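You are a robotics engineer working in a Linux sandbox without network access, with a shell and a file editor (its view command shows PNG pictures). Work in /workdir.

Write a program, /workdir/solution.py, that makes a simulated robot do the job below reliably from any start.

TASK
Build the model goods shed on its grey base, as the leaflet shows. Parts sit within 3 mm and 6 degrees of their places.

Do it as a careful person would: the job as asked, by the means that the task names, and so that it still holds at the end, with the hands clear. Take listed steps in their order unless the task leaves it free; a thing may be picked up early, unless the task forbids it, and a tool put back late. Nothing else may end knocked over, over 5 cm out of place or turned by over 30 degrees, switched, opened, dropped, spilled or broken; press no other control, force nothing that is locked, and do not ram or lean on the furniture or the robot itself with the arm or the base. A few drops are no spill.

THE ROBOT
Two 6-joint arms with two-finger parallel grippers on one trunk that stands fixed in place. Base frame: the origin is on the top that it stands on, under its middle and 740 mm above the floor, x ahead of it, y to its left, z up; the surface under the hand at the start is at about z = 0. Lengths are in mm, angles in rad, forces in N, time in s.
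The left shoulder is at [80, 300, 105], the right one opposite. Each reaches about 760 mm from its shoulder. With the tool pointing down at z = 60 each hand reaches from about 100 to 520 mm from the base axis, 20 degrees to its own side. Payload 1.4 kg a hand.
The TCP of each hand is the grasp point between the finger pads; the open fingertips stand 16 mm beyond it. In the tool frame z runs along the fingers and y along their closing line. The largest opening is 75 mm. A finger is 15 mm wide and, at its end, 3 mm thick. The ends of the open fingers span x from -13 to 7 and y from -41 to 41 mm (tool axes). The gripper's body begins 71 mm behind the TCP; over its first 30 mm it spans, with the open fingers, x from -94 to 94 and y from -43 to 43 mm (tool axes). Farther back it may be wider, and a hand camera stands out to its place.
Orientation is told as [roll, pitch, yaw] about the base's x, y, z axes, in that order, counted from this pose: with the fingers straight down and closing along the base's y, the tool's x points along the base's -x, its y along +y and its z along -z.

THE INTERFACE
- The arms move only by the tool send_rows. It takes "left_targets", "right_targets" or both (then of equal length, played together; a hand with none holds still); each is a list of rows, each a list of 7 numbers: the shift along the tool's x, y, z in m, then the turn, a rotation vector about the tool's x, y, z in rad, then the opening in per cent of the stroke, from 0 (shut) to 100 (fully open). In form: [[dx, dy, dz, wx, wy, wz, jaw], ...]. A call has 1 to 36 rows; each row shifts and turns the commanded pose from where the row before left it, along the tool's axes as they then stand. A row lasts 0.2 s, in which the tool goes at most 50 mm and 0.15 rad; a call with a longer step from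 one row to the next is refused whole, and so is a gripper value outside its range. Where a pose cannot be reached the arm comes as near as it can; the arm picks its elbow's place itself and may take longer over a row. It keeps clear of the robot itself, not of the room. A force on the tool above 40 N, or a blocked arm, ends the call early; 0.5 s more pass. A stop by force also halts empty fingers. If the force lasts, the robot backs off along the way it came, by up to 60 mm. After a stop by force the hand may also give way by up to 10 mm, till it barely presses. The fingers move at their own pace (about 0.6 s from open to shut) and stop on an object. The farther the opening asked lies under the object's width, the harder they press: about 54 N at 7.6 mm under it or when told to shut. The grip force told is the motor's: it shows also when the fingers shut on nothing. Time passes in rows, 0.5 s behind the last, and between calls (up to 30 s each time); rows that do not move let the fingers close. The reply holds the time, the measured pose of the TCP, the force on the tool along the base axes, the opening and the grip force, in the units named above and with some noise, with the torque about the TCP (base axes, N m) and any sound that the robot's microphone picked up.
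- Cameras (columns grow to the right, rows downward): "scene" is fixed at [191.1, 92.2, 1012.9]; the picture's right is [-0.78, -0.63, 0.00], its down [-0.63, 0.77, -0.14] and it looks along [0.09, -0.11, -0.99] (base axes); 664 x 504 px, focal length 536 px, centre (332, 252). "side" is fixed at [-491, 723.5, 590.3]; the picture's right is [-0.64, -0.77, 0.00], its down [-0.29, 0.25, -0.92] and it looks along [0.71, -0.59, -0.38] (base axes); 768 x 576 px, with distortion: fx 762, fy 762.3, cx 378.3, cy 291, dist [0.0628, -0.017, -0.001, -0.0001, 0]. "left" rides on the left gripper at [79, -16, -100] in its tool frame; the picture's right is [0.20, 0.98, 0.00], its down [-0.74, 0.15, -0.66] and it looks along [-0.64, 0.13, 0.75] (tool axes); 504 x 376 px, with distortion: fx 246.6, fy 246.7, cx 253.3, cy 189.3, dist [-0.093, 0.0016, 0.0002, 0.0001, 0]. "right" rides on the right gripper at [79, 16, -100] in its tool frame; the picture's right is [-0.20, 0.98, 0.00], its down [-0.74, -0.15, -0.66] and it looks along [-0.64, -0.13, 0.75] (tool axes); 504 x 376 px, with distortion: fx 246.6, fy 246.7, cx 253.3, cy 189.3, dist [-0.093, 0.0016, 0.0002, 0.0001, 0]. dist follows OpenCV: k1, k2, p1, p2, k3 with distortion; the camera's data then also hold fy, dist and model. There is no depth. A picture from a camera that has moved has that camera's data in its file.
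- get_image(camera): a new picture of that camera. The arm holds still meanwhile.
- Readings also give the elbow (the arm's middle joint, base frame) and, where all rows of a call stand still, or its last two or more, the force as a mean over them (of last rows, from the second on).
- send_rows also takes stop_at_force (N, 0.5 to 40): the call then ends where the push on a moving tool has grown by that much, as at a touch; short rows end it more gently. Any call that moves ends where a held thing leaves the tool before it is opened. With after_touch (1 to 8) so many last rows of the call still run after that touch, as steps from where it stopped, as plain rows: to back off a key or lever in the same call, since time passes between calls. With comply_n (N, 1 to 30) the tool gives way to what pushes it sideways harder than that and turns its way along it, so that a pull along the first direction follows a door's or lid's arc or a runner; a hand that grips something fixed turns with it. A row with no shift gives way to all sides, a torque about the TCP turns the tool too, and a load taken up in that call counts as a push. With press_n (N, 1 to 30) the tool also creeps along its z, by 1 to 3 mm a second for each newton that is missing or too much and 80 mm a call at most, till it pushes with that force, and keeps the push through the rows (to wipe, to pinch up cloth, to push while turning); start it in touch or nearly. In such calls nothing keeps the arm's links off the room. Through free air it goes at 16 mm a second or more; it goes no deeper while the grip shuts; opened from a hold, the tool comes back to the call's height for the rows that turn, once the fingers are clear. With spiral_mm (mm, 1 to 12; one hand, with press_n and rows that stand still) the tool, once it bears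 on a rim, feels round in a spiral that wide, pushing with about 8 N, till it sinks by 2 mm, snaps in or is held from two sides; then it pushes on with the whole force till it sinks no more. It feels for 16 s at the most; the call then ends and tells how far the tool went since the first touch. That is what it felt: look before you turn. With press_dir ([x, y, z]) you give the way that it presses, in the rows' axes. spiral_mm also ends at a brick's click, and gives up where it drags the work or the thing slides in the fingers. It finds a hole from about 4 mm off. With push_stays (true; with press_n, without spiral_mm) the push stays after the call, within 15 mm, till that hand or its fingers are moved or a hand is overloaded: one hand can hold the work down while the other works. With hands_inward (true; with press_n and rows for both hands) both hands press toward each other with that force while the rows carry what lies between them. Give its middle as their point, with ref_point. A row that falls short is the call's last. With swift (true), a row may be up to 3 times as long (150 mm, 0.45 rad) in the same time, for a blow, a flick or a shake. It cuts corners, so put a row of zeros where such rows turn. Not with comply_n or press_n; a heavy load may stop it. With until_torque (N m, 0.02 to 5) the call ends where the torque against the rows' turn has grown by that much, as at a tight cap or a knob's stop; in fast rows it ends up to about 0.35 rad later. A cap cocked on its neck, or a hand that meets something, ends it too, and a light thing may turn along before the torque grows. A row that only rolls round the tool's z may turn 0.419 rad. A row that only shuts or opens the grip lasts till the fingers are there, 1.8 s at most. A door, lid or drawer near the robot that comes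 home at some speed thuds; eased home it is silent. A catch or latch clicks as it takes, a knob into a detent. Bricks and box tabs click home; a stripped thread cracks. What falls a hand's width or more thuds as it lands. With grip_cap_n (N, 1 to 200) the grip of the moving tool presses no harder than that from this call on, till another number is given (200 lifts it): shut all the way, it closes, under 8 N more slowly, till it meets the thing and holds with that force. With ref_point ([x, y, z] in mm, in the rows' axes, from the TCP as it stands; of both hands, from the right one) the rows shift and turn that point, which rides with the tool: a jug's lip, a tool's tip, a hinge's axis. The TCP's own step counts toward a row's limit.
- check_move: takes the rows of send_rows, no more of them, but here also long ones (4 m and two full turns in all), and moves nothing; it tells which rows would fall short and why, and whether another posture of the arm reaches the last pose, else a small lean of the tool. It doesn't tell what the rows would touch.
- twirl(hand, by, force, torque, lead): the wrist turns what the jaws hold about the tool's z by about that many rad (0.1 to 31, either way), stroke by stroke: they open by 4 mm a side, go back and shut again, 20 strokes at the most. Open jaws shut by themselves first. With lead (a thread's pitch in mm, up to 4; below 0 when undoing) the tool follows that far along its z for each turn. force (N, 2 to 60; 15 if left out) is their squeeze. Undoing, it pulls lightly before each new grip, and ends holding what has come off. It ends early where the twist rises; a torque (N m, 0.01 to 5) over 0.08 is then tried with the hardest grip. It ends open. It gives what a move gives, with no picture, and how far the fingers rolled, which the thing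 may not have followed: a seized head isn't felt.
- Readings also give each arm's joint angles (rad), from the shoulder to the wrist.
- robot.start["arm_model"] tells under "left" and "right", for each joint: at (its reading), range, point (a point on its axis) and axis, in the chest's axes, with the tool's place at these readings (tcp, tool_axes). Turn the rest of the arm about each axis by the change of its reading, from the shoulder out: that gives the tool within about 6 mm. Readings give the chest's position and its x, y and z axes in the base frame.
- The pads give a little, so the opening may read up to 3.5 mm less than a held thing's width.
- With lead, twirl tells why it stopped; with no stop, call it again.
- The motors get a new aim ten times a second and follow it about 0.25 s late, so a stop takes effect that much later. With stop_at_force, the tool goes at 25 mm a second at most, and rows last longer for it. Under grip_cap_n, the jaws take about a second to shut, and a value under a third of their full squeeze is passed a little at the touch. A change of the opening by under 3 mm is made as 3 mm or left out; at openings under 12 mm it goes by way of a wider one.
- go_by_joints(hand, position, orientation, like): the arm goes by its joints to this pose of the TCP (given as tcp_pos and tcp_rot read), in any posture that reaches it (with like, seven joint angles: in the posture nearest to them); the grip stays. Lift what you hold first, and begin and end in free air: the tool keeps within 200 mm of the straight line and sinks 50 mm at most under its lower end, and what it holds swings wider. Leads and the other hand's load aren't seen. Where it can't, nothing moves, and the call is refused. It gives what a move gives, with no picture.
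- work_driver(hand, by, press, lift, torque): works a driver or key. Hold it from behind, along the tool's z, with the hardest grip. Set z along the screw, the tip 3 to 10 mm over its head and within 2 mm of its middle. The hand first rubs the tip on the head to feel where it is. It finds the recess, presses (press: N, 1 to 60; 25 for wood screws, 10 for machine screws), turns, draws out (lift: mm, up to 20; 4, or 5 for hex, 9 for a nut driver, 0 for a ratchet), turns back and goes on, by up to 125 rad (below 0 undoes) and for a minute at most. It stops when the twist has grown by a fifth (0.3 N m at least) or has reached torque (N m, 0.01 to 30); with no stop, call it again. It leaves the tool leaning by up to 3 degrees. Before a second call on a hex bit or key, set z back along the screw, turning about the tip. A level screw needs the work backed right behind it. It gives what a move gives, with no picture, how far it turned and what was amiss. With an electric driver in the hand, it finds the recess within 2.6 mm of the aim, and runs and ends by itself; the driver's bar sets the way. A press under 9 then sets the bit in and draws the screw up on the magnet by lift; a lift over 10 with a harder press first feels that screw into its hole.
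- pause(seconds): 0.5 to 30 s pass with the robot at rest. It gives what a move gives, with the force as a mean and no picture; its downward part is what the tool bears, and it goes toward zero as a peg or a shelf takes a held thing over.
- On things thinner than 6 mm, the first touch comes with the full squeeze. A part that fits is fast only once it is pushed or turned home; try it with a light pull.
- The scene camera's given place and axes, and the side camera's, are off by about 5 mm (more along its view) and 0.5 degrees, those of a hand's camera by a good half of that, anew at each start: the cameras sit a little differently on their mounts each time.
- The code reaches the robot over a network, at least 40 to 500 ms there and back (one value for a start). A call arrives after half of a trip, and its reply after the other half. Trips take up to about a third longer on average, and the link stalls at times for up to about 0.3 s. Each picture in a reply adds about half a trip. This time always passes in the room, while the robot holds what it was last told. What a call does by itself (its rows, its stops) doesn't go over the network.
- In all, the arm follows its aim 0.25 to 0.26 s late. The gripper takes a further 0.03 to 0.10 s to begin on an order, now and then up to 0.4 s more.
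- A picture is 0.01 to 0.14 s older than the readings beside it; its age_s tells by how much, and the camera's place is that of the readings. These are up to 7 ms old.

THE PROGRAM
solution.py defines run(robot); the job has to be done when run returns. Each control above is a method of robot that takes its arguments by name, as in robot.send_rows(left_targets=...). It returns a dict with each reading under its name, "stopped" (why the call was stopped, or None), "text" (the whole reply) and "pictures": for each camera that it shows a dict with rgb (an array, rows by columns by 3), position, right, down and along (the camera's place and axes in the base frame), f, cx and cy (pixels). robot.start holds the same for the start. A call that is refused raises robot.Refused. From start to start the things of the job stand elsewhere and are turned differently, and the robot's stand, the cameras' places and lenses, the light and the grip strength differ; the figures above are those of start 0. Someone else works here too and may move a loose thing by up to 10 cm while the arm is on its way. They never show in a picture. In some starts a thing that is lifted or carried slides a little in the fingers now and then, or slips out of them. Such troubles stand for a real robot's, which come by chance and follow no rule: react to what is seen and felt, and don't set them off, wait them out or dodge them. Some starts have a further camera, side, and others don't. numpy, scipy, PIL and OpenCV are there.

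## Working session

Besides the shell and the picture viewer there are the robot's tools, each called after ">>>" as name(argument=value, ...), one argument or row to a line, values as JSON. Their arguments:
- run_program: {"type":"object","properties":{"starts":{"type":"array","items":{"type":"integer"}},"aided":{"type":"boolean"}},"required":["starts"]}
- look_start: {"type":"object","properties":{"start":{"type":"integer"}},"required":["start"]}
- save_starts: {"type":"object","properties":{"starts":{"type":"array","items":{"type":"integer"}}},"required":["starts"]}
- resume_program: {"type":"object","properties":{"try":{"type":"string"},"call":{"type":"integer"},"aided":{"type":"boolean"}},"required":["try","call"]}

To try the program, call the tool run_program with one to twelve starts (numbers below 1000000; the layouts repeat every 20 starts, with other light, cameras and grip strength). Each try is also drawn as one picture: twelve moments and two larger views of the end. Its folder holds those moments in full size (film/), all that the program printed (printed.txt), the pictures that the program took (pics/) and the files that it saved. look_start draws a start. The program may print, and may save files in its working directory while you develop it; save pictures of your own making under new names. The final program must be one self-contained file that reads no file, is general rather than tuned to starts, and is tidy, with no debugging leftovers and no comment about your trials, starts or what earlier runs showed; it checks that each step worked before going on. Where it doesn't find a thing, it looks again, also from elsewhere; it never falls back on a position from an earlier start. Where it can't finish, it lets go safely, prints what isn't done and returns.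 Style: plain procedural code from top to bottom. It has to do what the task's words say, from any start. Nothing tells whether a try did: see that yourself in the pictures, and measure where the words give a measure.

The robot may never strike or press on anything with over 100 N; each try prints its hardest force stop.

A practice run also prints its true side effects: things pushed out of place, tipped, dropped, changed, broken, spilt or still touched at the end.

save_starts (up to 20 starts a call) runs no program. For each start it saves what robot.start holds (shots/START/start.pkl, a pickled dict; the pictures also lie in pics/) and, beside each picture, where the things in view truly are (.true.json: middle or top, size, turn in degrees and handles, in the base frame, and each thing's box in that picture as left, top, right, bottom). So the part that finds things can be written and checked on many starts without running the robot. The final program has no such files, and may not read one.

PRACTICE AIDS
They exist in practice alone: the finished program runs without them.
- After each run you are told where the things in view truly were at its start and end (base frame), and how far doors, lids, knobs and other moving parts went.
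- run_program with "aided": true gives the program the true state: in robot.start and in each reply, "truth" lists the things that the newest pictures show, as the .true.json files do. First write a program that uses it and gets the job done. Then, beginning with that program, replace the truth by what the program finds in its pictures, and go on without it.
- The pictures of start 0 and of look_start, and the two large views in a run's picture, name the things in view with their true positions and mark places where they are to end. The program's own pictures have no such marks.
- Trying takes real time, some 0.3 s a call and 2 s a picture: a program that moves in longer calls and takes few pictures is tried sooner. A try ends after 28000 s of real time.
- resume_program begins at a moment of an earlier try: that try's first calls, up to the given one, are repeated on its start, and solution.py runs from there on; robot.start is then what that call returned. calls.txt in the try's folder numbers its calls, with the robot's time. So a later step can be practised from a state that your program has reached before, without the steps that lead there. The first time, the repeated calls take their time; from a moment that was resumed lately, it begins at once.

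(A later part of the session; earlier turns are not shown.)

```bash
cd /workdir/dev; cat src/h_find.py src/h_gone.py src/h_look.py
```

```text
# ---------------------------------------------------------------- finding things

WORK_AREA = np.array([(0.0, -760.0), (660.0, 760.0)])
COLOUR_DOUBT = np.array([0.7, 0.28, 0.28], np.float32)


def mismatch(tones, wanted):
    """From 0 to about 2: how unlike these tones are."""
    return 0.5 * np.log1p(np.square((tones - wanted) / COLOUR_DOUBT).sum(-1))


def pixel_grid(low, high, stride):
    """The middles of the squares of stride by stride pixels, from the low square up to the high one."""
    return (np.stack(np.meshgrid(np.arange(low[0], high[0]), np.arange(low[1], high[1])), -1) + 0.5) * stride - 0.5


def exposed(colours, gain):
    """The tones that usual colours get in a picture with this gain for red, green and blue."""
    return tone(np.minimum((colours + 25.0) * gain - 25, 255)).astype(np.float32)


def colour_gain(rgb, choices):
    """The gain under which most pixels show their colour of one of the choices, and each choice shows."""
    def worth(gain):
        return sum(np.exp(-4 * mismatch(tone(rgb), exposed(colours, gain))).sum() ** 0.5 for colours in choices)

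    best = max(np.concatenate([((rgb + 25) / (colours + 25))[::len(rgb) // 40 + 1] for colours in choices]), key=worth)
    for size in (0.06, 0.03):
        best = max([best, *best * np.exp(RANDOM.normal(0, size, (25, 1)) + RANDOM.normal(0, size / 4, (25, 3)))], key=worth)
    return best


def compare(view, names, stride):
    """The picture's tones, how badly these things explain them, how high those stand there, and the colour gain."""
    C, size = where(view["camera"]), view["size"] // stride
    directions = rays(view, pixel_grid((0, 0), size, stride).reshape(-1, 2))
    depth, _, colours, _ = cast(C, directions, names)
    points = apply(C, directions * depth[:, None])
    rgb = cv2.resize(view["rgb"][:size[1] * stride, :size[0] * stride], size, interpolation=cv2.INTER_AREA)
    inside = np.flatnonzero(((points[:, :2] > WORK_AREA[0]) & (points[:, :2] < WORK_AREA[1])).all(1))
    some = RANDOM.choice(inside, 3000) if len(inside) else np.arange(len(points))
    choices = [colours[some]] if "mat" in names else [colours[some], np.array(PAINTS["mat"][0])]
    gain = colour_gain(rgb.reshape(-1, 3)[some], choices)
    tones = tone(rgb)
    return (tones, mismatch(tones, exposed(colours, gain).reshape(tones.shape)), points[:, 2].reshape(tones.shape[:2])), gain


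def slide(view, name, compared, gain, stride, reach):
    """Slides the likeness of a thing over the picture by up to so many squares.

    Returns how much better, up to 1, it explains the picture at its best, and the shift on the table to there.
    """
    C, names = where(view["camera"]), family(name)
    outline = np.concatenate([apply(where(other), FRAMES[other]["form"]["outline"]) for other in names])
    pixels = np.clip(project(view, apply(inverse(C), outline)), -0.2 * view["size"], 1.2 * view["size"]) / stride
    low, high = pixels.min(0).astype(int) - 5, pixels.max(0).astype(int) + 7
    grid = pixel_grid(low, high, stride)
    _, owner, colour, _ = cast(C, rays(view, grid.reshape(-1, 2)), names)
    inside = (owner >= 0).reshape(grid.shape[:2]).astype(np.float32)
    rim = cv2.dilate(inside, np.ones((11, 11))) - cv2.dilate(inside, np.ones((5, 5)))
    rows, columns = [np.arange(low[k] - reach, high[k] + reach) for k in (1, 0)]
    tones, miss, height = [image[np.ix_(rows.clip(0, len(image) - 1), columns.clip(0, image.shape[1] - 1))] for image in compared]
    shown = (height < outline[:, 2].max()) * np.outer(rows == rows.clip(0, len(compared[1]) - 1), columns == columns.clip(0, compared[1].shape[1] - 1))
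    score = -(name != "leaflet") * 0.7 * cv2.matchTemplate(miss * shown, rim, cv2.TM_CCORR) / rim.sum()
    _, firsts, shade = np.unique(colour @ (1, 512, 512 ** 2) * (owner >= 0), return_index=True, return_inverse=True)
    for k in range(1, len(firsts)):
        better = (miss - mismatch(tones, exposed(colour[firsts[k]], gain))) * shown
        score += cv2.matchTemplate(better, (shade == k).reshape(inside.shape).astype(np.float32), cv2.TM_CCORR) / inside.sum()
    _, best, _, spot = cv2.minMaxLoc(score)
    middle = outline.mean(0)
    way = C[:3, :3] @ rays(view, project(view, apply(inverse(C), [middle]))[0] + (np.array(spot) - reach) * stride)
    return best, C[:3, 3] + way * (middle[2] - C[2, 3]) / way[2] - middle


def candidates(view, name, span, area):
    """The poses, with scores and the best first, in which the picture may show a thing that stands
    upright within this area, turned by up to this angle either way."""
    frame, C, kept = FRAMES[name], where(view["camera"]), FRAMES[name]["T"]
    size = (frame["form"]["high"] - frame["form"]["low"])[:2]
    pixel = C[2, 3] / view["focal"][0]
    stride, cell = int(np.sqrt(size.prod()) / pixel / 35) + 1, 0.09 * C[2, 3] + 0.1 * size.max()
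    others = [other for other in things() if other not in family(name)]
    compared, gain = compare(view, others, stride)
    taken = hulls_of(set(others) - {"mat"}) + FIXTURES["trunk"] + FIXTURES["columns"]
    cells = np.stack(np.meshgrid(*[np.linspace(a, b, int((b - a) / cell) * 2 + 3)[1::2] for a, b in area.T], 0), -1).reshape(-1, 3)
    seen = apply(inverse(C), cells)
    cells = cells[(seen[:, 2] > 0.5 * length(seen)) & (np.abs(project(view, seen) / view["size"] - 0.5) < 0.56).all(1)]

    def attempt(T, reach):
        frame["T"] = T
        score, shift = slide(view, name, compared, gain, stride, int(reach / pixel / stride) + 1)
        T = at(*shift) @ T
        free = score > 0 and (T[:2, 3] > area[0]).all() and (T[:2, 3] < area[1]).all() and gaps(apply(T, [frame["form"]["outline"].mean(0)]), 0, taken) > 0
        return score if free else -1.0, T

    step = 30 * DEG * min(1.0, (size.min() / size.max()) ** 0.5 * 1.2)
    yaws = np.linspace(-span, span, 2 * int(2 * span / step) + 3)[1::2]
    found = [max((attempt(at(*middle, yaw), 0.75 * cell) for yaw in yaws), key=first) for middle in cells]
    found = sorted(found, key=first, reverse=True)[:4]
    for turned in (0.33 * step, 0.11 * step):
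        found = [max((attempt(pose(rotation((0, 0, k * turned)) @ T[:3, :3], T[:3, 3]), 0.15 * cell) for k in (-1, 0, 1)), key=first)
                 for _, T in found]
    frame["T"] = kept
    return sorted(found, key=first, reverse=True)


def first(pair):
    return pair[0]


# ---------------------------------------------------------------- finding a thing that has been moved or has fallen

CUBE_TURNS = pose(Rotation.create_group("O").as_matrix())
GRID = 2.0


def clue(view, name):
    """Adds to a picture how much better than the map each paint of a missing thing explains each spot of it."""
    stride = 1 if view["camera"] == "scene camera" else 2
    (tones, miss, height), gain = compare(view, [other for other in things() if name not in lineage(other)], stride)
    miss, better = cv2.erode(miss, np.ones((3, 3))), np.zeros((len(PAINTS), *miss.shape), np.float32)
    for paint in np.unique(skin_of(name)[:, 6]).astype(int):
        better[paint, 1:-1, 1:-1] = (miss - mismatch(tones, exposed(PAINT_COLOURS[paint, :, None, None], gain)).min(0))[1:-1, 1:-1]
    return {**view, "pose": where(view["camera"]), "stride": stride, "better": better, "height": height}


def skin_of(name):
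    """Points on a thing and all that is on it, in its own axes, with their normals and paints."""
    skins = [(where(other, name), frame["form"]["skin"]) for other, frame in FRAMES.items() if frame["form"] and name in lineage(other)]
    return np.concatenate([np.c_[apply(T, skin[:, :3]), skin[:, 3:6] @ T[:3, :3].T, skin[:, 6]] for T, skin in skins])


def support_for(view, points, paints):
    """How strongly a clue speaks for these paints at these points; 0 where they are hidden."""
    pixels = (project(view, apply(inverse(view["pose"]), points)) + 0.5) / view["stride"]
    columns, rows = np.moveaxis(np.clip(pixels, 0, np.array(view["height"].shape[::-1]) - 1).astype(int), -1, 0)
    return view["better"][paints, rows, columns] * (view["height"][rows, columns] < points[..., 2] + 3)


def relief(name, area):
    """The points of a grid over this area, at the height of what stands there besides this thing."""
    grid = np.stack(np.meshgrid(*[np.arange(low, high, GRID) for low, high in area.T], indexing="ij"), -1)
    directions = np.c_[grid.reshape(-1, 2) / 1e5, np.full(grid.size // 2, -1.0)]
    depth = cast(at(z=1e5), directions, [other for other in scenery() if not {name, "leaflet"} & set(lineage(other))])[0]
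    return np.dstack([grid, cv2.erode((1e5 - depth).reshape(grid.shape[:2]), np.ones((3, 3)))])


def resting_poses(clues, name, area, last):
    """The few poses, with scores and the best first, in which a thing lies in this area so that it explains
    the clues. It is likelier to be near the place where it was last."""
    ground, skin = relief(name, area), RANDOM.permutation(skin_of(name))[:300]
    middle, size = skin[:, :3].mean(0), length(np.ptp(skin[:, :3], axis=0))
    leaning = np.array([1.0, 1.0, 0.0]) * (name in STEPS)
    turns = CUBE_TURNS[(CUBE_TURNS[:, 2, 2] > 0.5) | (name in STEPS)]

    def nearness(points):
        return 1 / (1 + (length(points[..., :2] - last[:2]) / 250) ** 2)

    def lay(poses, count):
        """Lets poses of the thing's middle down onto the ground, and scores them by so many points."""
        points = apply(poses, skin[:count, :3] - middle)
        cells = np.clip((points[..., :2] - area[0]) / GRID + 0.5, 0, np.array(ground.shape[:2]) - 1).astype(int)
        lift = (ground[cells[..., 0], cells[..., 1], 2] - points[..., 2]).max(-1)
        points[..., 2] += lift[..., None]
        poses[..., 2, 3] += lift
        normals, total = skin[:count, 3:6] @ np.swapaxes(poses[..., :3, :3], -1, -2), 0
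        for view in clues:
            facing = np.maximum((normals * unit(view["pose"][:3, 3] - points)).sum(-1), 0)
            total += 4 * (facing * support_for(view, points, skin[:count, 6].astype(int))).mean(-1)
        return total * nearness(poses[..., :3, 3])

    def shaken(poses, shift, angle):
        sizes = RANDOM.random((len(poses), 1)) * (RANDOM.random((len(poses), 5)) < 0.6)
        turned = Rotation.from_rotvec(RANDOM.normal(0, angle, (len(poses), 3)) * sizes[:, 2:] * (leaning + (0, 0, 1))).as_matrix()
        return pose(turned @ poses[:, :3, :3], poses[:, :3, 3] + np.c_[RANDOM.normal(0, shift, (len(poses), 2)) * sizes[:, :2], 0 * sizes[:, 0]])

    def climb(poses, widths, count):
        for width in widths:
            tries = shaken(np.repeat(poses, 24, axis=0), width * size / 8, width * 0.5).reshape(-1, 24, 4, 4)
            tries[:, 0] = poses
            scores = lay(tries, count)
            poses = tries[np.arange(len(tries)), scores.argmax(1)]
        order = np.argsort(-scores.max(1))
        return poses[order], scores.max(1)[order]

    spots = (ground + (0, 0, 5)).reshape(-1, 3)
    heat = sum(support_for(view, spots, np.unique(skin[:, 6:], axis=0).astype(int)).max(0) for view in clues)
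    heat = (cv2.GaussianBlur(np.maximum(heat, 1e-3).reshape(ground.shape[:2]), (0, 0), size / 8 / GRID).ravel() * nearness(spots)) ** 4
    spots = RANDOM.choice(spots, 8000, p=heat / heat.sum())
    poses = shaken(at(*spots.T, RANDOM.uniform(-np.pi, np.pi, len(spots))) @ RANDOM.choice(turns, len(spots)), size / 8, 0.4)
    poses, _ = climb(poses[np.argsort(-lay(poses, 80))[:60]], (1, 1, 1, 0.7, 0.7, 0.5, 0.5), 120)
    poses, scores = climb(np.concatenate([poses[:8], poses[0] @ turns]), (0.7, 0.7, 0.5, 0.5, 0.35, 0.35, 0.2, 0.2, 0.1, 0.1), 300)
    found = []
    for score, T in zip(scores, poses @ at(*-middle)):
        if all(np.trace((inverse(other) @ T @ symmetries(name)).T).max() < 3.5 for _, other in found):
            found.append((score, T))
    return found[:4]


# ---------------------------------------------------------------- looking

# How far each loose thing must be turned each way to show all its looks, in degrees.
YAW_SPANS = {"base": 180, "roof": 180, "beam": 90, "chimney": 45, "barrel": 0, "vent": 90, "pot": 0,
             "post rack": 90, "wall rack": 180, "mat": 5, "leaflet": 10}
TWINS = {"base": 180, "roof": 180, "vent": 90}  # turned by this, they look much the same from afar
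ROUGHLY, TUMBLED = spread(6, 6, 0.3, 0.05, 0.05, 4), spread(2.5, 2.5, 2.5, 5, 5, 5)
CREEP, SLID = spread(0.15, 0.02, 0.3, 0.05, 0.2, 0.05), spread(1.5, 0, 2.5, 0, 5, 0)
LENSES = {}


def picture(robot, camera):
    return make_view(camera + " camera", robot.get_image(camera=camera)["pictures"][camera])


def share_of(shown, names):
    """The share of the edges of these things that a fit has found; 0 if hardly any are in view."""
    counts, shares = np.array([shown.get(name, (0, 0)) for name in names], float).reshape(-1, 2).T
    return counts @ shares / counts.sum() if counts.sum() >= 14 else 0.0


def confirm(view, names):
    """Fits these things to the picture and keeps the fit if their edges show. Things that
    spoil it are left out and count as unsure from then on. Returns the things that show."""
    before = remember()
    shown = fit(view, names) if names else {}
    missed = [name for name, (count, share) in shown.items() if count >= 40 and share < 0.2]
    rest = [name for name in names if name not in missed]
    if missed and share_of(shown, rest) > 0.4:
        recall(before)
        shown = fit(view, rest)
    if share_of(shown, rest) <= 0.4:
        recall(before)
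        return []
    for name in missed:
        FRAMES[name]["sure"] = False
    return [name for name in rest if share_of(shown, [name]) > 0.4]


def spot(view, name, cov, enough):
    """Seeks a thing, with all that is on it, round its mapped pose and that of its twin. True if enough of its edges show."""
    before, results = remember(), []
    for twin in {0, TWINS.get(name, 0)}:
        FRAMES[name]["T"] = FRAMES[name]["T"] @ turn("z", twin * DEG)
        loosen(name, cov)
        fit(view, family(name))
        results.append((share_of(fit(view, family(name)), family(name)), remember()))
        recall(before)
    share, best = max(results, key=first)
    say("  share", name, round(share, 2))
    if share > enough:
        recall(best)
        for other in family(name):
            FRAMES[other]["sure"] = True
    return share > enough


def check_grip(view, hand):
    """Fits the held part where it has been in the fingers or, if that is clearly better, where it may have slid to."""
    held, grip, before = ARMS[hand]["held"], hand + " grip", remember()
    results = [(0.3, before)]
    for slid in (0, -4, 3, 7, 11, 15):
        FRAMES[grip]["T"] = FRAMES[grip]["T"] @ at(*where(grip)[2, :3] * -slid)
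        loosen(grip, SLID if slid else CREEP)
        fit(view, [held])
        if not slid:
            results.append((agreement(view, held), remember()))
        elif length(offset(before[1][grip]["T"], FRAMES[grip]["T"])[:3]) > 2.8:
            results.append((agreement(view, held) - max(0.05, 0.22 * (1 - results[1][0])), remember()))
        recall(before)
    recall(max(results, key=first)[1])
    say("  NOTE slid" if max(results, key=first)[0] > max(results[1][0], 0.3) else "  grip shares", np.array([r[0] for r in results[1:]]), six(offset(before[1][grip]["T"], FRAMES[grip]["T"])))


def look(robot, hand, name=None, may_hide=False):
    """Takes a picture and corrects the map by it. True unless it fails to show this thing where it is mapped."""
    view, held = picture(robot, hand), ARMS[hand]["held"]
    if held:
        check_grip(view, hand)
    shown = confirm(view, [other for other in scenery() if FRAMES[other]["sure"]])
    if not name or FRAMES[name]["sure"] and set(shown) & set(family(name)):
        return True
    if may_hide and len(expected_edges(view, family(name))["index"]) < 40:
        return True
    FRAMES[name]["sure"] = False
    if FRAMES[name]["parent"] or held or lean_of(where(name)) > 4 * DEG:
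        return spot(view, name, 0.05 * ROUGHLY if FRAMES[name]["parent"] or held else 0.2 * TUMBLED, 0.45)
    return spot(view, name, ROUGHLY, 0.65)


def viewpoint(points, names, earlier):
    """A hand and joint angles from which its camera has these points, and many edges of these things,
    in view, from another side than in these earlier camera poses."""
    middle, size = points.mean(0), length(np.ptp(points, axis=0))
    count, best = 600, []
    for hand in HANDS:
        tilt, aside = RANDOM.normal(-5, 15, count) * DEG, RANDOM.normal(0, 8, count) * DEG
        farther = 1 + 0.8 * RANDOM.random(count) ** 2
        T = turn("z", RANDOM.uniform(-np.pi, np.pi, count)) @ turn("x", aside) @ turn("y", tilt) @ DOWN
        sight = unit(RANDOM.normal((0, -0.33, 1), (0.12, 0.06, 0), (count, 3))) * ((150 + 0.35 * size) * farther)[:, None]
        T[:, :3, 3] = middle - apply(T @ FRAMES[hand + " camera"]["T"], sight[:, None])[:, 0]
        q = joints_at(hand, T)
        usable = np.flatnonzero(room_in_joints(hand, q) > 0.05)
        if not len(usable):
            continue
        margin = 15 + 2 * min(doubt(hand)[2], 12)
        usable = usable[clearance(hand, q[usable], [STROKE], obstacles(hand), load_of(hand)) > margin]
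        cost = 3 * farther + np.abs(tilt) + np.abs(aside) + 0.15 * length(np.nan_to_num(q) - ARMS[hand]["q"])
        for C in earlier:
            sides = unit((T @ FRAMES[hand + " camera"]["T"])[:, :3, 3] - middle)
            cost += 3 * np.exp(-np.square(length(sides - unit(C[:3, 3] - middle)) / 0.7))
        for k in usable[np.argsort(cost[usable])[:12]]:
            put("lookout", T[k] @ FRAMES[hand + " camera"]["T"], np.zeros((6, 6)))
            edges = len(expected_edges({**LENSES[hand], "camera": "lookout"}, names)["index"]) if names else 0
            best.append((cost[k] - 2.5 * np.log(edges + 5), hand, q[k]))
    return min(best, key=first)[1:] if best else None


def face(robot, name, earlier, margin=0.0):
    """Brings a hand's camera before a thing, with this margin round it. Returns the hand, or None."""
    points = apply(where(name), FRAMES[name]["form"]["outline"])
    chosen = viewpoint(np.concatenate([points - (margin, margin, 0), points + (margin, margin, 0)]), family(name), earlier)
    if chosen:
        ARMS[chosen[0]]["jaw"] = STROKE
    return chosen[0] if chosen and travel(robot, *chosen) else None


def inspect(robot, name):
    """Looks at a thing from near by, and if need be from elsewhere. True if it is where it is mapped."""
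    earlier = []
    for _ in range(2):
        hand = face(robot, name, earlier)
        if hand and look(robot, hand, name):
            return True
        earlier += [where(hand + " camera")] if hand else []
    return False


def seek(view, name, area):
    """Maps an upright thing where the fixed camera's picture shows it best, if it does."""
    put(name, at(*area.mean(0)), ROUGHLY, None, FORMS[kind_of(name)])
    score, T = candidates(view, name, YAW_SPANS[name] * DEG, area)[0]
    FRAMES[name].update({"T": T} if score > 0 else {"absent": True})
    return score > 0


def round_the_mat():
    return np.clip(where("mat")[:2, 3] + [(-500, -400), (300, 400)], *WORK_AREA)


def fixed_view(robot, heading):
    for hand in HANDS:
        park(robot, hand, heading)
    return picture(robot, "scene")


def overview(robot, ahead=None):
    """The fixed camera's picture with the arms parked. What they hide is filled in from a picture with the arms ahead."""
    ahead, view = ahead or fixed_view(robot, 0.0), fixed_view(robot, 2.3)
    hidden = np.zeros(view["rgb"].shape[:2], np.uint8)
    for hand, arm in ARMS.items():
        centres, radii = arm_balls(hand, arm["q"], hand_balls(hand, [STROKE]))
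        seen = apply(inverse(where(view["camera"])), centres)
        for pixel, radius in zip(project(view, seen), (radii + 15) * view["focal"][0] / seen[:, 2]):
            cv2.circle(hidden, pixel.astype(int).tolist(), int(radius), 1, -1)
    return {**view, "rgb": np.where(hidden[..., None], ahead["rgb"], view["rgb"])}


def judge(views, name, poses):
    """Fits a thing to these pictures from each of these poses and keeps the best fit, if it shows well in two of them."""
    before, results = remember(), [(0.0, None)]
    for T in poses:
        put(name, T, TUMBLED if name in STEPS else ROUGHLY)
        shares = [share_of(fit(view, family(name)), family(name)) for view in 2 * views][len(views):]
        say("  judged", T[:3, 3], T[:3, 2], np.array(shares), np.array([agreement(view, name) for view in views]))
        if sorted(shares)[-2] > 0.55:
            results.append((sum(agreement(view, name) for view in views), remember()))
        recall(before)
    if len(results) > 1:
        recall(max(results, key=first)[1])
        FRAMES[name]["sure"] = True
    return len(results) > 1


def locate(robot, name):
    """Makes sure where a thing is. If it is not where it is mapped, looks again and again, from
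    other sides, at the place where the pictures so far make it likeliest to be."""
    if not FRAMES[name]["absent"] and inspect(robot, name):
        return True
    last, area, views = where(name), round_the_mat(), []
    put(name, last, TUMBLED)
    FRAMES[name]["absent"] = True
    clues = [clue(overview(robot), name)]
    for count in range(9):
        found = resting_poses(clues, name, area, last[:3, 3])
        say("  found", name, [(round(float(score), 2), T[:3, 3].round(), T[:3, 2]) for score, T in found])
        FRAMES[name].update(T=found[0][1], absent=False)
        if len(views) > 1 and judge(views[-3:], name, [T for score, T in found if score > 0.6 * found[0][0]] + [last]):
            return True
        if found[0][0] < 0.15:
            FRAMES[name]["T"] = at(*np.clip(last[:2, 3] + RANDOM.normal(0, 25 * count, 2), *area))
        hand = face(robot, name, [view["pose"] for view in clues[1:]], 0 if views and found[0][0] > 0.5 else 50)
        FRAMES[name]["absent"] = True
        if hand:
            view = picture(robot, hand)
            confirm(view, [other for other in scenery() if FRAMES[other]["sure"]])
            clues.append(clue(view, name))
            views.append({**view, "camera": f"lookout {len(views) % 3}"})
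            put(views[-1]["camera"], np.eye(4), np.zeros((6, 6)), view["camera"])
            hang(views[-1]["camera"], None)
    return False


def enter_kit():
    """The mat with the two racks on it, and the parts that stand in those."""
    put("mat", np.eye(4), ROUGHLY, None, FORMS["mat"])
    for rack, place in (("post rack", at(-98, -225)), ("wall rack", at(-53, 225))):
        put(rack, place, spread(2, 2, 0.3, 0.05, 0.05, 0.7), "mat", FORMS[rack])
    for name, (rack, place) in RACKED.items():
        put(name, place, spread(0.4, 0.4, 0.1, 0.3, 0.2, 0.6), rack, FORMS[kind_of(name)])


def beside_the_mat():
    """Hulls for other people's work on either side of the mat: low things, tall things and leaflets."""
    parts = [(360, block(340, 800, (0, 35), "lead")), (405, block(340, 800, (0, 110), "lead")),
             (450, plate([(155, 0), (310, 270), (410, 0)], 800, "lead"))]
    return [moved_hull(part["planes"], where("mat") @ at(y=side * (gap + 400))) for gap, part in parts for side in (-1, 1)]


def survey(robot):
    """Maps the work area from the fixed camera; returns whether the kit is there."""
    pictures = robot.start["pictures"]
    enter_arms(robot.start)
    enter_fixtures(pictures["scene"]["position"])
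    put("scene camera", camera_pose(pictures["scene"]), np.zeros((6, 6)))
    FIXTURES["unknown"] = [box((150, 900), (-900, 900), (0, 100), "lead")["planes"]]
    for hand in HANDS:
        LENSES[hand] = make_view(hand + " camera", pictures[hand])
        confirm(LENSES[hand], [f"{hand} finger {side}" for side in FINGERS])
        set_aim(robot, hand)
    view = overview(robot, make_view("scene camera", pictures["scene"]))
    enter_kit()
    if not seek(view, "mat", WORK_AREA + [(200, 300), (-200, -300)]):
        return False
    seek(view, "leaflet", where("mat")[:2, 3] + [(60, -150), (220, 150)])
    FIXTURES["unknown"] = beside_the_mat()
    for name in LOOSE:
        seek(view, name, round_the_mat())
    return True
```

```bash
cd /workdir/dev; cat src/i_grasp.py src/j_build.py src/k_run.py; cat main_dev.py main_drop.py
```

```text
# ---------------------------------------------------------------- choosing a grasp

# Where the pads may press each kind of part: the point, the turn that takes the part's y axis to
# their closing line, the part's width there, and how far beyond the TCP that point may lie.
ON_Y, ON_X, ON_MINUS_Y = turn("z", np.array([0, 90, 180]) * DEG)
PANEL_EDGES = [((0, 0, z), ON_X, 58.8, (12, 15, 18)) for z in (30, 45)]
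PANEL_HOLDS = [((x, 0, z), ON_Y, 5.5, (0, 8)) for x in (-8, 0, 8) for z in (44, 48, 53)] + PANEL_EDGES
GABLE_HOLDS = ([((x, 0, z), ON_Y, 5.5, (0,)) for x in (-8, 0, 8) for z in (42, 54, 66)]
               + [((0, 0, z), ON_X, 70.8, (12, 15, 18)) for z in (35, 55)])
HOLDS = {
    "post": [((0, 0, 57), ON_Y, 16, (0, 9, 12)), ((0, 0, 45), ON_Y, 16, (9, 12))],
    "plain": PANEL_HOLDS, "window": PANEL_HOLDS, "gable": GABLE_HOLDS, "partition": GABLE_HOLDS,
    "door": [((x, 0, z), ON_Y, width, depths) for x in (-8, 0, 8) for z, width, depths in ((45, 11.4, (0, 8)), (55, 5.5, (9,)))] + PANEL_EDGES,
    "beam": [((x, 0, 7.5), way, width, (9.5, 11.5, 13.5)) for x in (-68, -42, -34, -26, 26, 34, 42, 68)
             for way, width in ((ON_Y, 10), (turn("x", 90 * DEG), 15))],
    "roof": [((50, 0, 46), ON_MINUS_Y, 27.8, (5, 8)), ((-47, 0, 46), ON_Y, 21.8, (6.5, 9)),
             *[((x, 0, 46), ON_MINUS_Y if x > 0 else ON_Y, 12, (9, 11)) for x in (-25, -10, 10, 25)],
             *[((x, 46 * side, 8.6), turn("x", 55 * side * DEG) @ way, 4, (8,))
               for x in (-35, 0, 35) for side in (-1, 1) for way in (ON_Y, ON_MINUS_Y)]],
    "chimney": [((0, 0, 36), ON_Y, 21.8, (-8, 0, 7, 10))],
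    "vent": [((0, 0, 23), way, width, (0, 4, 9, 12)) for way, width in ((ON_Y, 17), (ON_X, 24.8))],
    "barrel": [((x, 0, 22), ON_Y, 21.4, (0, 5, 9)) for x in (-2.5, 0, 2.5)],
    "pot": [((0, 0, 19), ON_Y, 13.3, (3, 6, 9)), ((0, 0, 14), ON_Y, 13.3, (11, 13))],
}
# A fallen part is laid down flat for a new grasp, but these two are let go leaning by so many degrees, so far
# above the table, and then tip upright.
TIPS = {"beam": (27, 9), "roof": (40, 3)}
PAD = np.array([(x, 0, z) for x in np.linspace(-4, 7, 6) for z in np.linspace(-12, 13, 18)])
JAW_ROOM = 15.0  # by how much the fingers open wider than the part


def grasps(name):
    """The poses of the TCP on a part in which a hand touches it with the pads alone, the part's
    width at each, and how firm each is: the more of the pads it covers, the firmer."""
    found, form = [], FRAMES[name]["form"]
    tilts = turn("y", np.arange(-180, 180, 10) * DEG) @ DOWN
    for point, way, width, depths in HOLDS[kind_of(name)]:
        balls = np.concatenate([hand_balls(hand, [width + 2]) for hand in HANDS])
        for depth in depths:
            poses = at(*point) @ way @ tilts @ at(z=-depth)
            poses = poses[gaps(apply(poses, balls[:, :3]), balls[:, 3], form["pieces"]) > 0]
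            covered = (gaps(apply(poses, PAD)[:, :, None], 0, form["hulls"]) < 0).mean(1) ** 0.5
            found += [(T, width, share * (1 - length(point[:2]) / 600)) for T, share in zip(poses, covered)]
    poses, widths, firmness = map(np.array, zip(*found))
    return poses, widths, firmness / firmness.max()


def headroom(name, T, grasp):
    """How far the hand must rise from this grasp to be clear above the part in pose T."""
    top = apply(T, FRAMES[name]["form"]["outline"])[..., 2].max(-1)
    return top + 28 - (T @ grasp)[..., 2, 3]


def ease(hand, name, T, poses, widths, entry=None):
    """From 0 to 1, for each turn of the part that looks the same and each grasp: how well the hand
    takes the part from pose T or, given the depth of its seat, sets it there."""
    poses = symmetries(name)[:, None] @ poses
    worth, tools, hulls = np.zeros(poses.shape[:2]), T @ poses, obstacles(hand, family(name))
    middle = apply(T, FRAMES[name]["form"]["outline"]).mean(0) + (0, 0, (entry or 0) + 5)
    downward = (tools[..., 2, 2] < 0.05) & (np.abs(tools[..., 2, 0]) < 0.92) & (np.abs(tools[..., 2, 1]) < (2 if name in TIPS else 0.45))
    for width in np.unique(widths):
        some = np.nonzero(downward & (widths == width))
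        heights = (np.full(len(some[0]), entry + 10) if entry else headroom(name, T, poses[some]))[:, None] * (0, 0.2, 0.5, 1)
        q = joints_at(hand, at(z=heights, yaw=0 * heights) @ tools[some][:, None])
        openings = width, min(width + JAW_ROOM, STROKE)
        clear = np.interp(room_in_joints(hand, q).min(-1), (0.01, 0.02, 0.05, 0.1), (0, 0.45, 0.7, 1))
        clear[clear > 0] *= np.interp(clearance(hand, q[clear > 0, 0], openings, hulls[:1]), (-2.5, -1, 1, 5), (0, 0.4, 0.75, 1))
        clear[clear > 0] *= np.interp(clearance(hand, q[clear > 0], openings, hulls[1:]).min(1), (-7, -1, 1, 3, 8), (0, 0.03, 0.3, 0.65, 1))
        upright = np.exp(-(np.arcsin(-tools[some][:, 2, 0]) - 5 * DEG) ** 2)
        sight = np.linspace((tools[some] @ FRAMES[hand + " camera"]["T"])[:, :3, 3], middle, 14, axis=1)[:, :-2]
        seen = np.interp(gaps(sight, 0, hulls), (-3, 3), (0.65, 1)) if entry else 1
        worth[some] = clear * upright * seen
    return worth


def spare_places(name):
    """Places (support, pose on it, depth) where a part can be put down for a new grasp: free places
    in its rack, and free spots on the table, where it stands up or, if it has fallen over, lies."""
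    form, hulls = FRAMES[name]["form"], obstacles(None, family(name))[1:]
    places = [(rack, place, 10) for other, (rack, place) in RACKED.items()
              if name in RACKED and rack == RACKED[name][0] and (other == name or FRAMES[other]["parent"] == "base")
              and FRAMES[other]["form"]["high"][0] >= form["high"][0]]
    filling = np.concatenate([form["outline"], (form["outline"] + form["outline"].mean(0)) / 2])
    for lean, height in [(0, 0)] + [TIPS.get(name, (90, 0))] * int(lean_of(where(name)) > 30 * DEG):
        spots = RANDOM.uniform(*np.clip(round_the_mat(), (130, -900), (500, 900)), (3000, 2))
        poses = at(*spots.T, yaw=RANDOM.uniform(-np.pi, np.pi, len(spots))) @ turn("x", RANDOM.choice((-lean, lean), len(spots)) * DEG)
        poses[:, 2, 3] = height - apply(poses[0], form["outline"])[:, 2].min()
        free, count = gaps(apply(poses, filling), 0, hulls), 40 if lean else 5 + 50 // len(symmetries(name))
        places += [(None, poses[k], 8) for k in np.argsort(-np.minimum(free, 25), kind="stable")[:count] if free[k] > 8]
    return places


def pose_of(place):
    return where(place[0]) @ place[1] if place[0] else place[1]


def steadiness(name, place):
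    """Less than 1 where a wall would stand free on its edge."""
    return 0.5 if name in RACK_SLOTS and not place[0] and lean_of(place[1]) < 45 * DEG else 1.0


def plan_move(name, goal):
    """The best next move of a part toward its goal: the hand, the grasp, the part's width there and the
    place to bring it to, which is a spare one if no grasp serves both for taking it and for the goal."""
    poses, widths, firmness = grasps(name)

    def eases(T, entry=None):
        return np.array([ease(hand, name, T, poses, widths, entry) for hand in HANDS])

    def link(start, end):
        """How well each hand and grasp serves for a move, given its ease at either end."""
        low, high = np.sort([start.max(1), end.max(1)], 0)
        return low * (0.8 + 0.2 * high) * firmness

    def through(start, stop):
        """The worth of the way to the goal by a stop: that of its worst move, and less for each extra move."""
        worth = link(start, stop["in"]).max()
        return stop["share"] * min(worth, stop["onward"]) * max(worth, stop["onward"]) ** 0.2

    here, stops = eases(where(name)), [{"place": goal, "in": eases(pose_of(goal), goal[2]), "share": 1.0, "onward": 1.0}]
    wanted = 0.3 * min(link(end, end).max() for end in (here, stops[0]["in"]))
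    for place in [] if through(here, stops[0]) >= wanted else spare_places(name):
        out = eases(pose_of(place))
        stops.append({"place": place, "in": eases(pose_of(place), place[2]), "out": out,
                      "share": 0.5 * steadiness(name, place), "onward": through(out, stops[0])})
        if through(here, stops[-1]) > 1.4 * wanted:
            break
    for stop in stops[1:]:
        stop["onward"] = max(through(stop["out"], other) for other in stops)
    stop = max(stops, key=lambda stop: through(here, stop))
    side, k = np.unravel_index(link(here, stop["in"]).argmax(), (len(HANDS), len(poses)))
    before, after = symmetries(name)[[here[side, :, k].argmax(), stop["in"][side, :, k].argmax()]]
    support, T, entry = stop["place"]
    move = list(HANDS)[side], before @ poses[k], widths[k], (support, T @ after @ inverse(before), entry)
    say("STEP", name, move[0], round(through(here, stop), 2), "tilt", round(np.arcsin(-(where(name) @ move[1])[2, 0]) / DEG), move[1][:3, 3], move[2], round(firmness[k], 2), move[3][0], move[3][1][:3, 3], round(lean_of(T) / DEG))
    return move if through(here, stop) > 0 else None


def spare_place(hand, name):
    """The best place to put down the part that this hand holds."""
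    grasp, width = where(hand, name)[None], np.array([ARMS[hand]["width"]])
    worths = [(worth * steadiness(name, place), (place[0], place[1] @ turned, place[2])) for place in spare_places(name)
              for worth, turned in zip(ease(hand, name, pose_of(place), grasp, width, place[2])[:, 0], symmetries(name))]
    return max(worths, key=first)[1]


# ---------------------------------------------------------------- taking and setting parts

GRIP_FORCE = 50.0
CLOSING = spread(0.2, 3.0, 0.2, 3.0, 0.2, 3.0)
BUMPED = spread(0.5, 0.5, 0.02, 0.01, 0.01, 0.3)
PRESSED = spread(1.0, 1.0, 1.5, 0.4, 0.4, 0.2)
RELEASED = spread(0.7, 0.7, 1.0, 1.2, 1.2, 1.2)
# How far off a part may be along its x and y and still enter its seat, if it is not a wall.
PLAY = {"post": (0.5, 0.5), "beam": (3.0, 0.6), "roof": (3.0, 3.0), "chimney": (0.7, 0.7), "vent": (0.6, 0.5),
        "barrel": (0.6, 0.6), "pot": (0.9, 0.9)}


def holds(hand):
    return ARMS[hand]["held"] is not None


def rise(robot, hand, height):
    """Lifts the hand straight up by this much, or as far as the joints allow."""
    path = line(hand, where(hand), at(z=height) @ where(hand))
    return follow(robot, hand, path[np.cumprod(room_in_joints(hand, path) > -0.01).astype(bool)], free=False)


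def relax(robot, hand):
    """Takes the push off the arm without moving it."""
    arm = ARMS[hand]
    arm["side"] = np.zeros(6)
    send_aims(robot, hand, [arm["read"] + arm["bias"]], 1)


def approach(robot, hand, name, grasp, height, within):
    """Brings the open hand to this height over its grasp, looking and correcting till it is about that near."""
    for patience in (1.0, 1.2, 1.7, 2.3, 3.0):
        goal = at(z=height) @ where(name) @ grasp
        say("  approach", round(height), six(offset(where(hand), goal)), six(doubt(name, hand)))
        if length(goal[:3, 3] - where(hand)[:3, 3]) < within * patience:
            return True
        go_straight(robot, hand, goal, free=height > 0)
        if not look(robot, hand, name if height else None):
            break
    return False


def take(robot, hand, name, grasp, width):
    """Picks a part up. True if the fingers have closed on it."""
    arm, grip, lift = ARMS[hand], hand + " grip", headroom(name, where(name), grasp)
    arm.update(jaw=width + JAW_ROOM, width=width)
    if not (travel(robot, hand, joints_at(hand, at(z=lift) @ where(name) @ grasp)) and look(robot, hand, name)
            and approach(robot, hand, name, grasp, lift, 3.5)):
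        return False
    lying, tight = lean_of(where(name)) > 45 * DEG, width + JAW_ROOM > STROKE
    near = (not tight or approach(robot, hand, name, grasp, 10, 1.2)) and approach(robot, hand, name, grasp, 0, 1.5)
    if near:
        if lying:
            go_straight(robot, hand, at(z=-2.5) @ where(name) @ grasp, free=False)
        relax(robot, hand)
        set_jaws(robot, hand, 0, grip_cap_n=GRIP_FORCE)
        send_aims(robot, hand, [], 4)
    say("  opening", arm["opening"], width)
    if not (near and width - 4 < arm["opening"] < width + 2):
        set_jaws(robot, hand, width + JAW_ROOM)
        rise(robot, hand, lift)
        FRAMES[name]["sure"] = False
        return False
    if FRAMES[name]["parent"]:
        loosen(FRAMES[name]["parent"], BUMPED)
    put(grip, grasp, np.zeros((6, 6)), name)
    hang(grip, hand)
    put(name, inverse(grasp), np.zeros((6, 6)), grip)
    loosen(grip, CLOSING)
    settle(grip, np.eye(4), (30, 0.15, 30, 0.3, 30, 0.4), hand)
    say("  grip", six(offset(np.eye(4), FRAMES[grip]["T"])), six(doubt(grip, hand)))
    arm["held"] = name
    rise(robot, hand, max(30, 100 - where(name)[2, 3]))
    return True


def insert(robot, hand, name, support, seat, entry):
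    """Brings the held part down into its seat; where it meets the rim, lifts it and aims where
    the seat is likeliest to be after all. True if it has gone in."""
    def tool_at(height, aside=(0, 0)):
        return at(z=height) @ pose_of((support, seat)) @ at(*aside) @ inverse(where(name, hand))

    def height():
        return where(name)[2, 3] - pose_of((support, seat))[2, 3]

    def watch():
        seen = holds(hand) and look(robot, hand, support, may_hide=True)
        say("  seen", seen, six(offset(seat, where(name, support))), doubt(name, support)[:3], "grip", six(offset(np.eye(4), FRAMES[hand + " grip"]["T"])))
        return seen

    def lower(heights, aside):
        """Returns how high the part has stopped, by the readings or the picture, whichever says higher; None if unseen."""
        follow(robot, hand, joints_at(hand, np.array([tool_at(z, aside) for z in heights])), free=False)
        say("  lowered, by readings", six(offset(seat, where(name, support))), aside)
        felt = height()
        loosen(hand, PRESSED)
        if support:
            loosen(lineage(support)[-1], BUMPED)
        seen = watch()
        loosen(hand, PRESSED)
        return max(felt, height()) if seen else None

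    entered, play = max(entry / 2, entry - 4.5), PLAY.get(kind_of(name), (0.6, 2.0))
    aims = np.array(list(itertools.product(np.linspace(-2, 2, 17), repeat=2)))
    hits = np.exp(-np.square((aims[:, None] - aims) / np.hypot(play, 0.5)).sum(2))
    chances = (1 + np.square(aims / 0.9).sum(1)) ** -2
    hovers = joints_at(hand, np.array([tool_at(entry + gap) for gap in (30, 20, 10)]))
    if not (holds(hand) and travel(robot, hand, hovers[np.minimum(room_in_joints(hand, hovers), 0.02).argmax()]) and watch()):
        return False
    drift = np.zeros(2)
    for attempt in range(14):
        aim = aims[(hits @ chances).argmax()] - drift
        go_straight(robot, hand, tool_at(entry + 5, aim), step=6)
        stop = lower(np.linspace(entry + 4, max(entry - 9, -4), 6), aim) if watch() else None
        for _ in range(2):
            if stop is not None and 3 < stop < entered:
                stop = lower(np.linspace(height(), -4, int(abs(height()) / 6) + 2)[1:], aim)
        if stop is None or stop < entered:
            say("TAPS" if stop is not None else "NOTE unseen", name, attempt + 1)
            return stop is not None
        landed = offset(seat, where(name, support))[:2]
        drift = np.clip(drift + 0.4 * (landed - aim - drift), -2.5, 2.5)
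        chances *= 1 - 0.8 * np.exp(-np.square((aims - landed) / play).sum(1))
        loosen(hand + " grip", 2 * CREEP)
        rise(robot, hand, entry + 12 - height())
    return False


def let_go(robot, hand, support):
    """Opens the fingers, leaves the part on this support, lifts the hand off it and looks at it.
    A finger that lies under the part is drawn out first."""
    arm = ARMS[hand]
    name = arm["held"]
    relax(robot, hand)
    hang(name, support)
    loosen(name, RELEASED)
    arm["held"] = None
    set_jaws(robot, hand, arm["width"] + JAW_ROOM)
    if abs(where(hand)[2, 1]) > 0.5:
        go_straight(robot, hand, where(hand) @ at(z=-40), free=False)
    rise(robot, hand, headroom(name, where(name), where(hand, name)))
    look(robot, hand, name)


def move_part(robot, name, goal):
    """Makes one move of a part toward its goal. One that does not go in is put down for a new grasp."""
    move = plan_move(name, goal)
    if not (move and take(robot, move[0], name, *move[1:3])):
        return
    hand, place = move[0], move[3]
    if not insert(robot, hand, name, *place) and holds(hand):
        rise(robot, hand, place[2] + 10)
        place = spare_place(hand, name)
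        say("NOTE aside", name, place[0], place[1][:3, 3])
        insert(robot, hand, name, *place)
    if holds(hand):
        let_go(robot, hand, place[0])


# ---------------------------------------------------------------- the job

# The leaflet's steps: each part with what it sits on, its seat there, and how far above the seat it enters.
STEPS = {
    **{f"post {number}": ("base", at(x, y, 4), 14) for number, (x, y) in enumerate(SOCKETS, 1)},
    "partition": ("base", at(-10, 0, DECK, np.pi / 2), 60.5),
    "gable 1": ("base", at(-78, 0, DECK, np.pi / 2), 60.5),
    "gable 2": ("base", at(58, 0, DECK, np.pi / 2), 60.5),
    "plain": ("base", at(-44, 40, DECK), 60.5),
    "window 1": ("base", at(24, 40, DECK), 60.5),
    "door": ("base", at(-44, -40, DECK), 60.5),
    "window 2": ("base", at(24, -40, DECK), 60.5),
    "beam": ("base", at(-10, 0, 98), 12),
    "roof": ("base", at(-10, 0, 75), 12),
    "chimney": ("roof", at(50, 0, 43.2), 9),
    "vent": ("roof", at(-47, 0, 43.2), 9),
    "barrel": ("base", at(85, -36, 12.2), 5.8),
    "pot": ("chimney", at(0, 0, 36), 5.7),
}


def nearest_seat(name):
    support, seat, _ = STEPS[name]
    return min(seat @ symmetries(name), key=lambda T: length(offset(T, where(name, support))[3:]))


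def seated(name):
    """Whether the part has been seen in its seat."""
    miss = offset(nearest_seat(name), where(name, STEPS[name][0]))
    return (FRAMES[name]["sure"] and name in things() and length(miss[:2]) < 2.6 and -5 < miss[2] < 3.2
            and length(miss[3:5]) < 4 * DEG and (abs(miss[5]) < 4.5 * DEG or len(symmetries(name)) > 4))


def build_step(robot, name):
    """Sets one part, in several moves if need be. True if it has been seen in its seat."""
    for _ in range(10):
        if not all(FRAMES[thing]["sure"] or locate(robot, thing) for thing in ("base", name)):
            break
        if not seated(name):
            move_part(robot, name, STEPS[name])
        say("  seated?", name, FRAMES[name]["sure"], six(offset(nearest_seat(name), where(name, STEPS[name][0]))), six(doubt(name, STEPS[name][0])))
        if seated(name):
            settle(name, nearest_seat(name), (0.5, 0.5, 0.4, 0.4, 0.4, 1.5 if len(symmetries(name)) < 5 else 30), STEPS[name][0])
            return True
    return False


def run(robot):
    missing = list(STEPS)
    if survey(robot) and all(locate(robot, name) for name in ("post rack", "wall rack", *LOOSE)):
        for name in STEPS:
            if not build_step(robot, name):
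                break
            missing.remove(name)
    for hand in HANDS:
        park(robot, hand)
    print("Not done: " + ", ".join(missing) if missing else "The shed is built.")
import sys; sys.path.insert(0,'/workdir/dev')
from dv import *
import dv
RESUME=None
class Stop(Exception): pass
def halt(robot):
    say('NOTE halted');raise Stop
def run(robot):
  try:
    k0=0
    if RESUME: restore(RESUME[0]);k0=RESUME[1]
    else:
      survey(robot)
      for name in ("post rack","wall rack","base","roof","beam","chimney","barrel","vent","pot"): locate(robot,name)
      report(layout_here())
    for k,name in list(enumerate(STEPS))[k0:]:
        checkpoint(robot,k)
        if not build_step(robot,name): break
    fixed_view(robot,2.3)
  except Stop: pass
  finally: dump()
import sys; sys.path.insert(0,'/workdir/dev')
from dv import *
import dv
RESUME=None
PLANS={0:['post 1','post 3','post 5'],1:['post 2','post 4','post 6'],2:['partition','gable 2','plain'],3:['gable 1','window 1','door'],4:['beam','chimney','roof'],5:['vent','barrel','pot'],6:['roof','beam'],7:['window 2'],8:['pot','chimney','barrel','vent']}
ARMED=[]
class Dropper:
    """opens the jaws once on the way"""
    def __init__(s,r): s.r=r;s.rng=np.random.default_rng(int(os.getcwd().split('start')[-1]))
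    def __getattr__(s,k): return getattr(s.r,k)
    def send_rows(s,**k):
        for h in HANDS:
            rows=k.get(h+'_targets')
            if rows and ARMS[h]['held'] in ARMED and len(rows)>=12 and ARMS[h].setdefault('calls',0)>=0:
                ARMS[h]['calls']+=1
                if ARMS[h]['calls']>1 or abs(sum(r[5] for r in rows))>.1:
                    ARMS[h]['calls']=0;ARMED.clear();j=int(s.rng.integers(2,len(rows)-7));rows=rows[:j+2];say('NOTE DROP TEST',ARMS[h]['held'],j)
                    for r in rows[j:]: r[6]=min(100,(ARMS[h]['width']+14)/.75)
                    r=s.r.send_rows(**{h+'_targets':rows+[[0]*6+[rows[-1][6]]]*2+[[0]*7]*5});r['stopped']='test';return r
        return s.r.send_rows(**k)
def run(robot):
  robot=Dropper(robot);drops=PLANS[int(os.getcwd().split('start')[-1])//1000%10]
  try:
    k0=0
    if RESUME: restore(RESUME[0]);k0=RESUME[1]
    else:
      survey(robot)
      for name in ("post rack","wall rack","base","roof","beam","chimney","barrel","vent","pot"): locate(robot,name)
    names=drops if drops[0] in LOOSE else list(STEPS)[:list(STEPS).index(drops[-1])+1]
    for k,name in list(enumerate(names))[k0:]:
        checkpoint(robot,k);ARMED[:]=[name] if name in drops else []
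        if name in LOOSE:
            for pl in sorted(spare_places(name),key=lambda p:length(p[1][:2,3]-where('base')[:2,3])):
                m=plan_move(name,pl)
                if length(pl[1][:2,3]-where(name)[:2,3])>100 and m and length(m[3][1][:3,3]-pl[1][:3,3])<1: STEPS[name]=pl;break
        if not build_step(robot,name): say('NOTE FAILED',name)
    fixed_view(robot,2.3)
  finally: dump()
```

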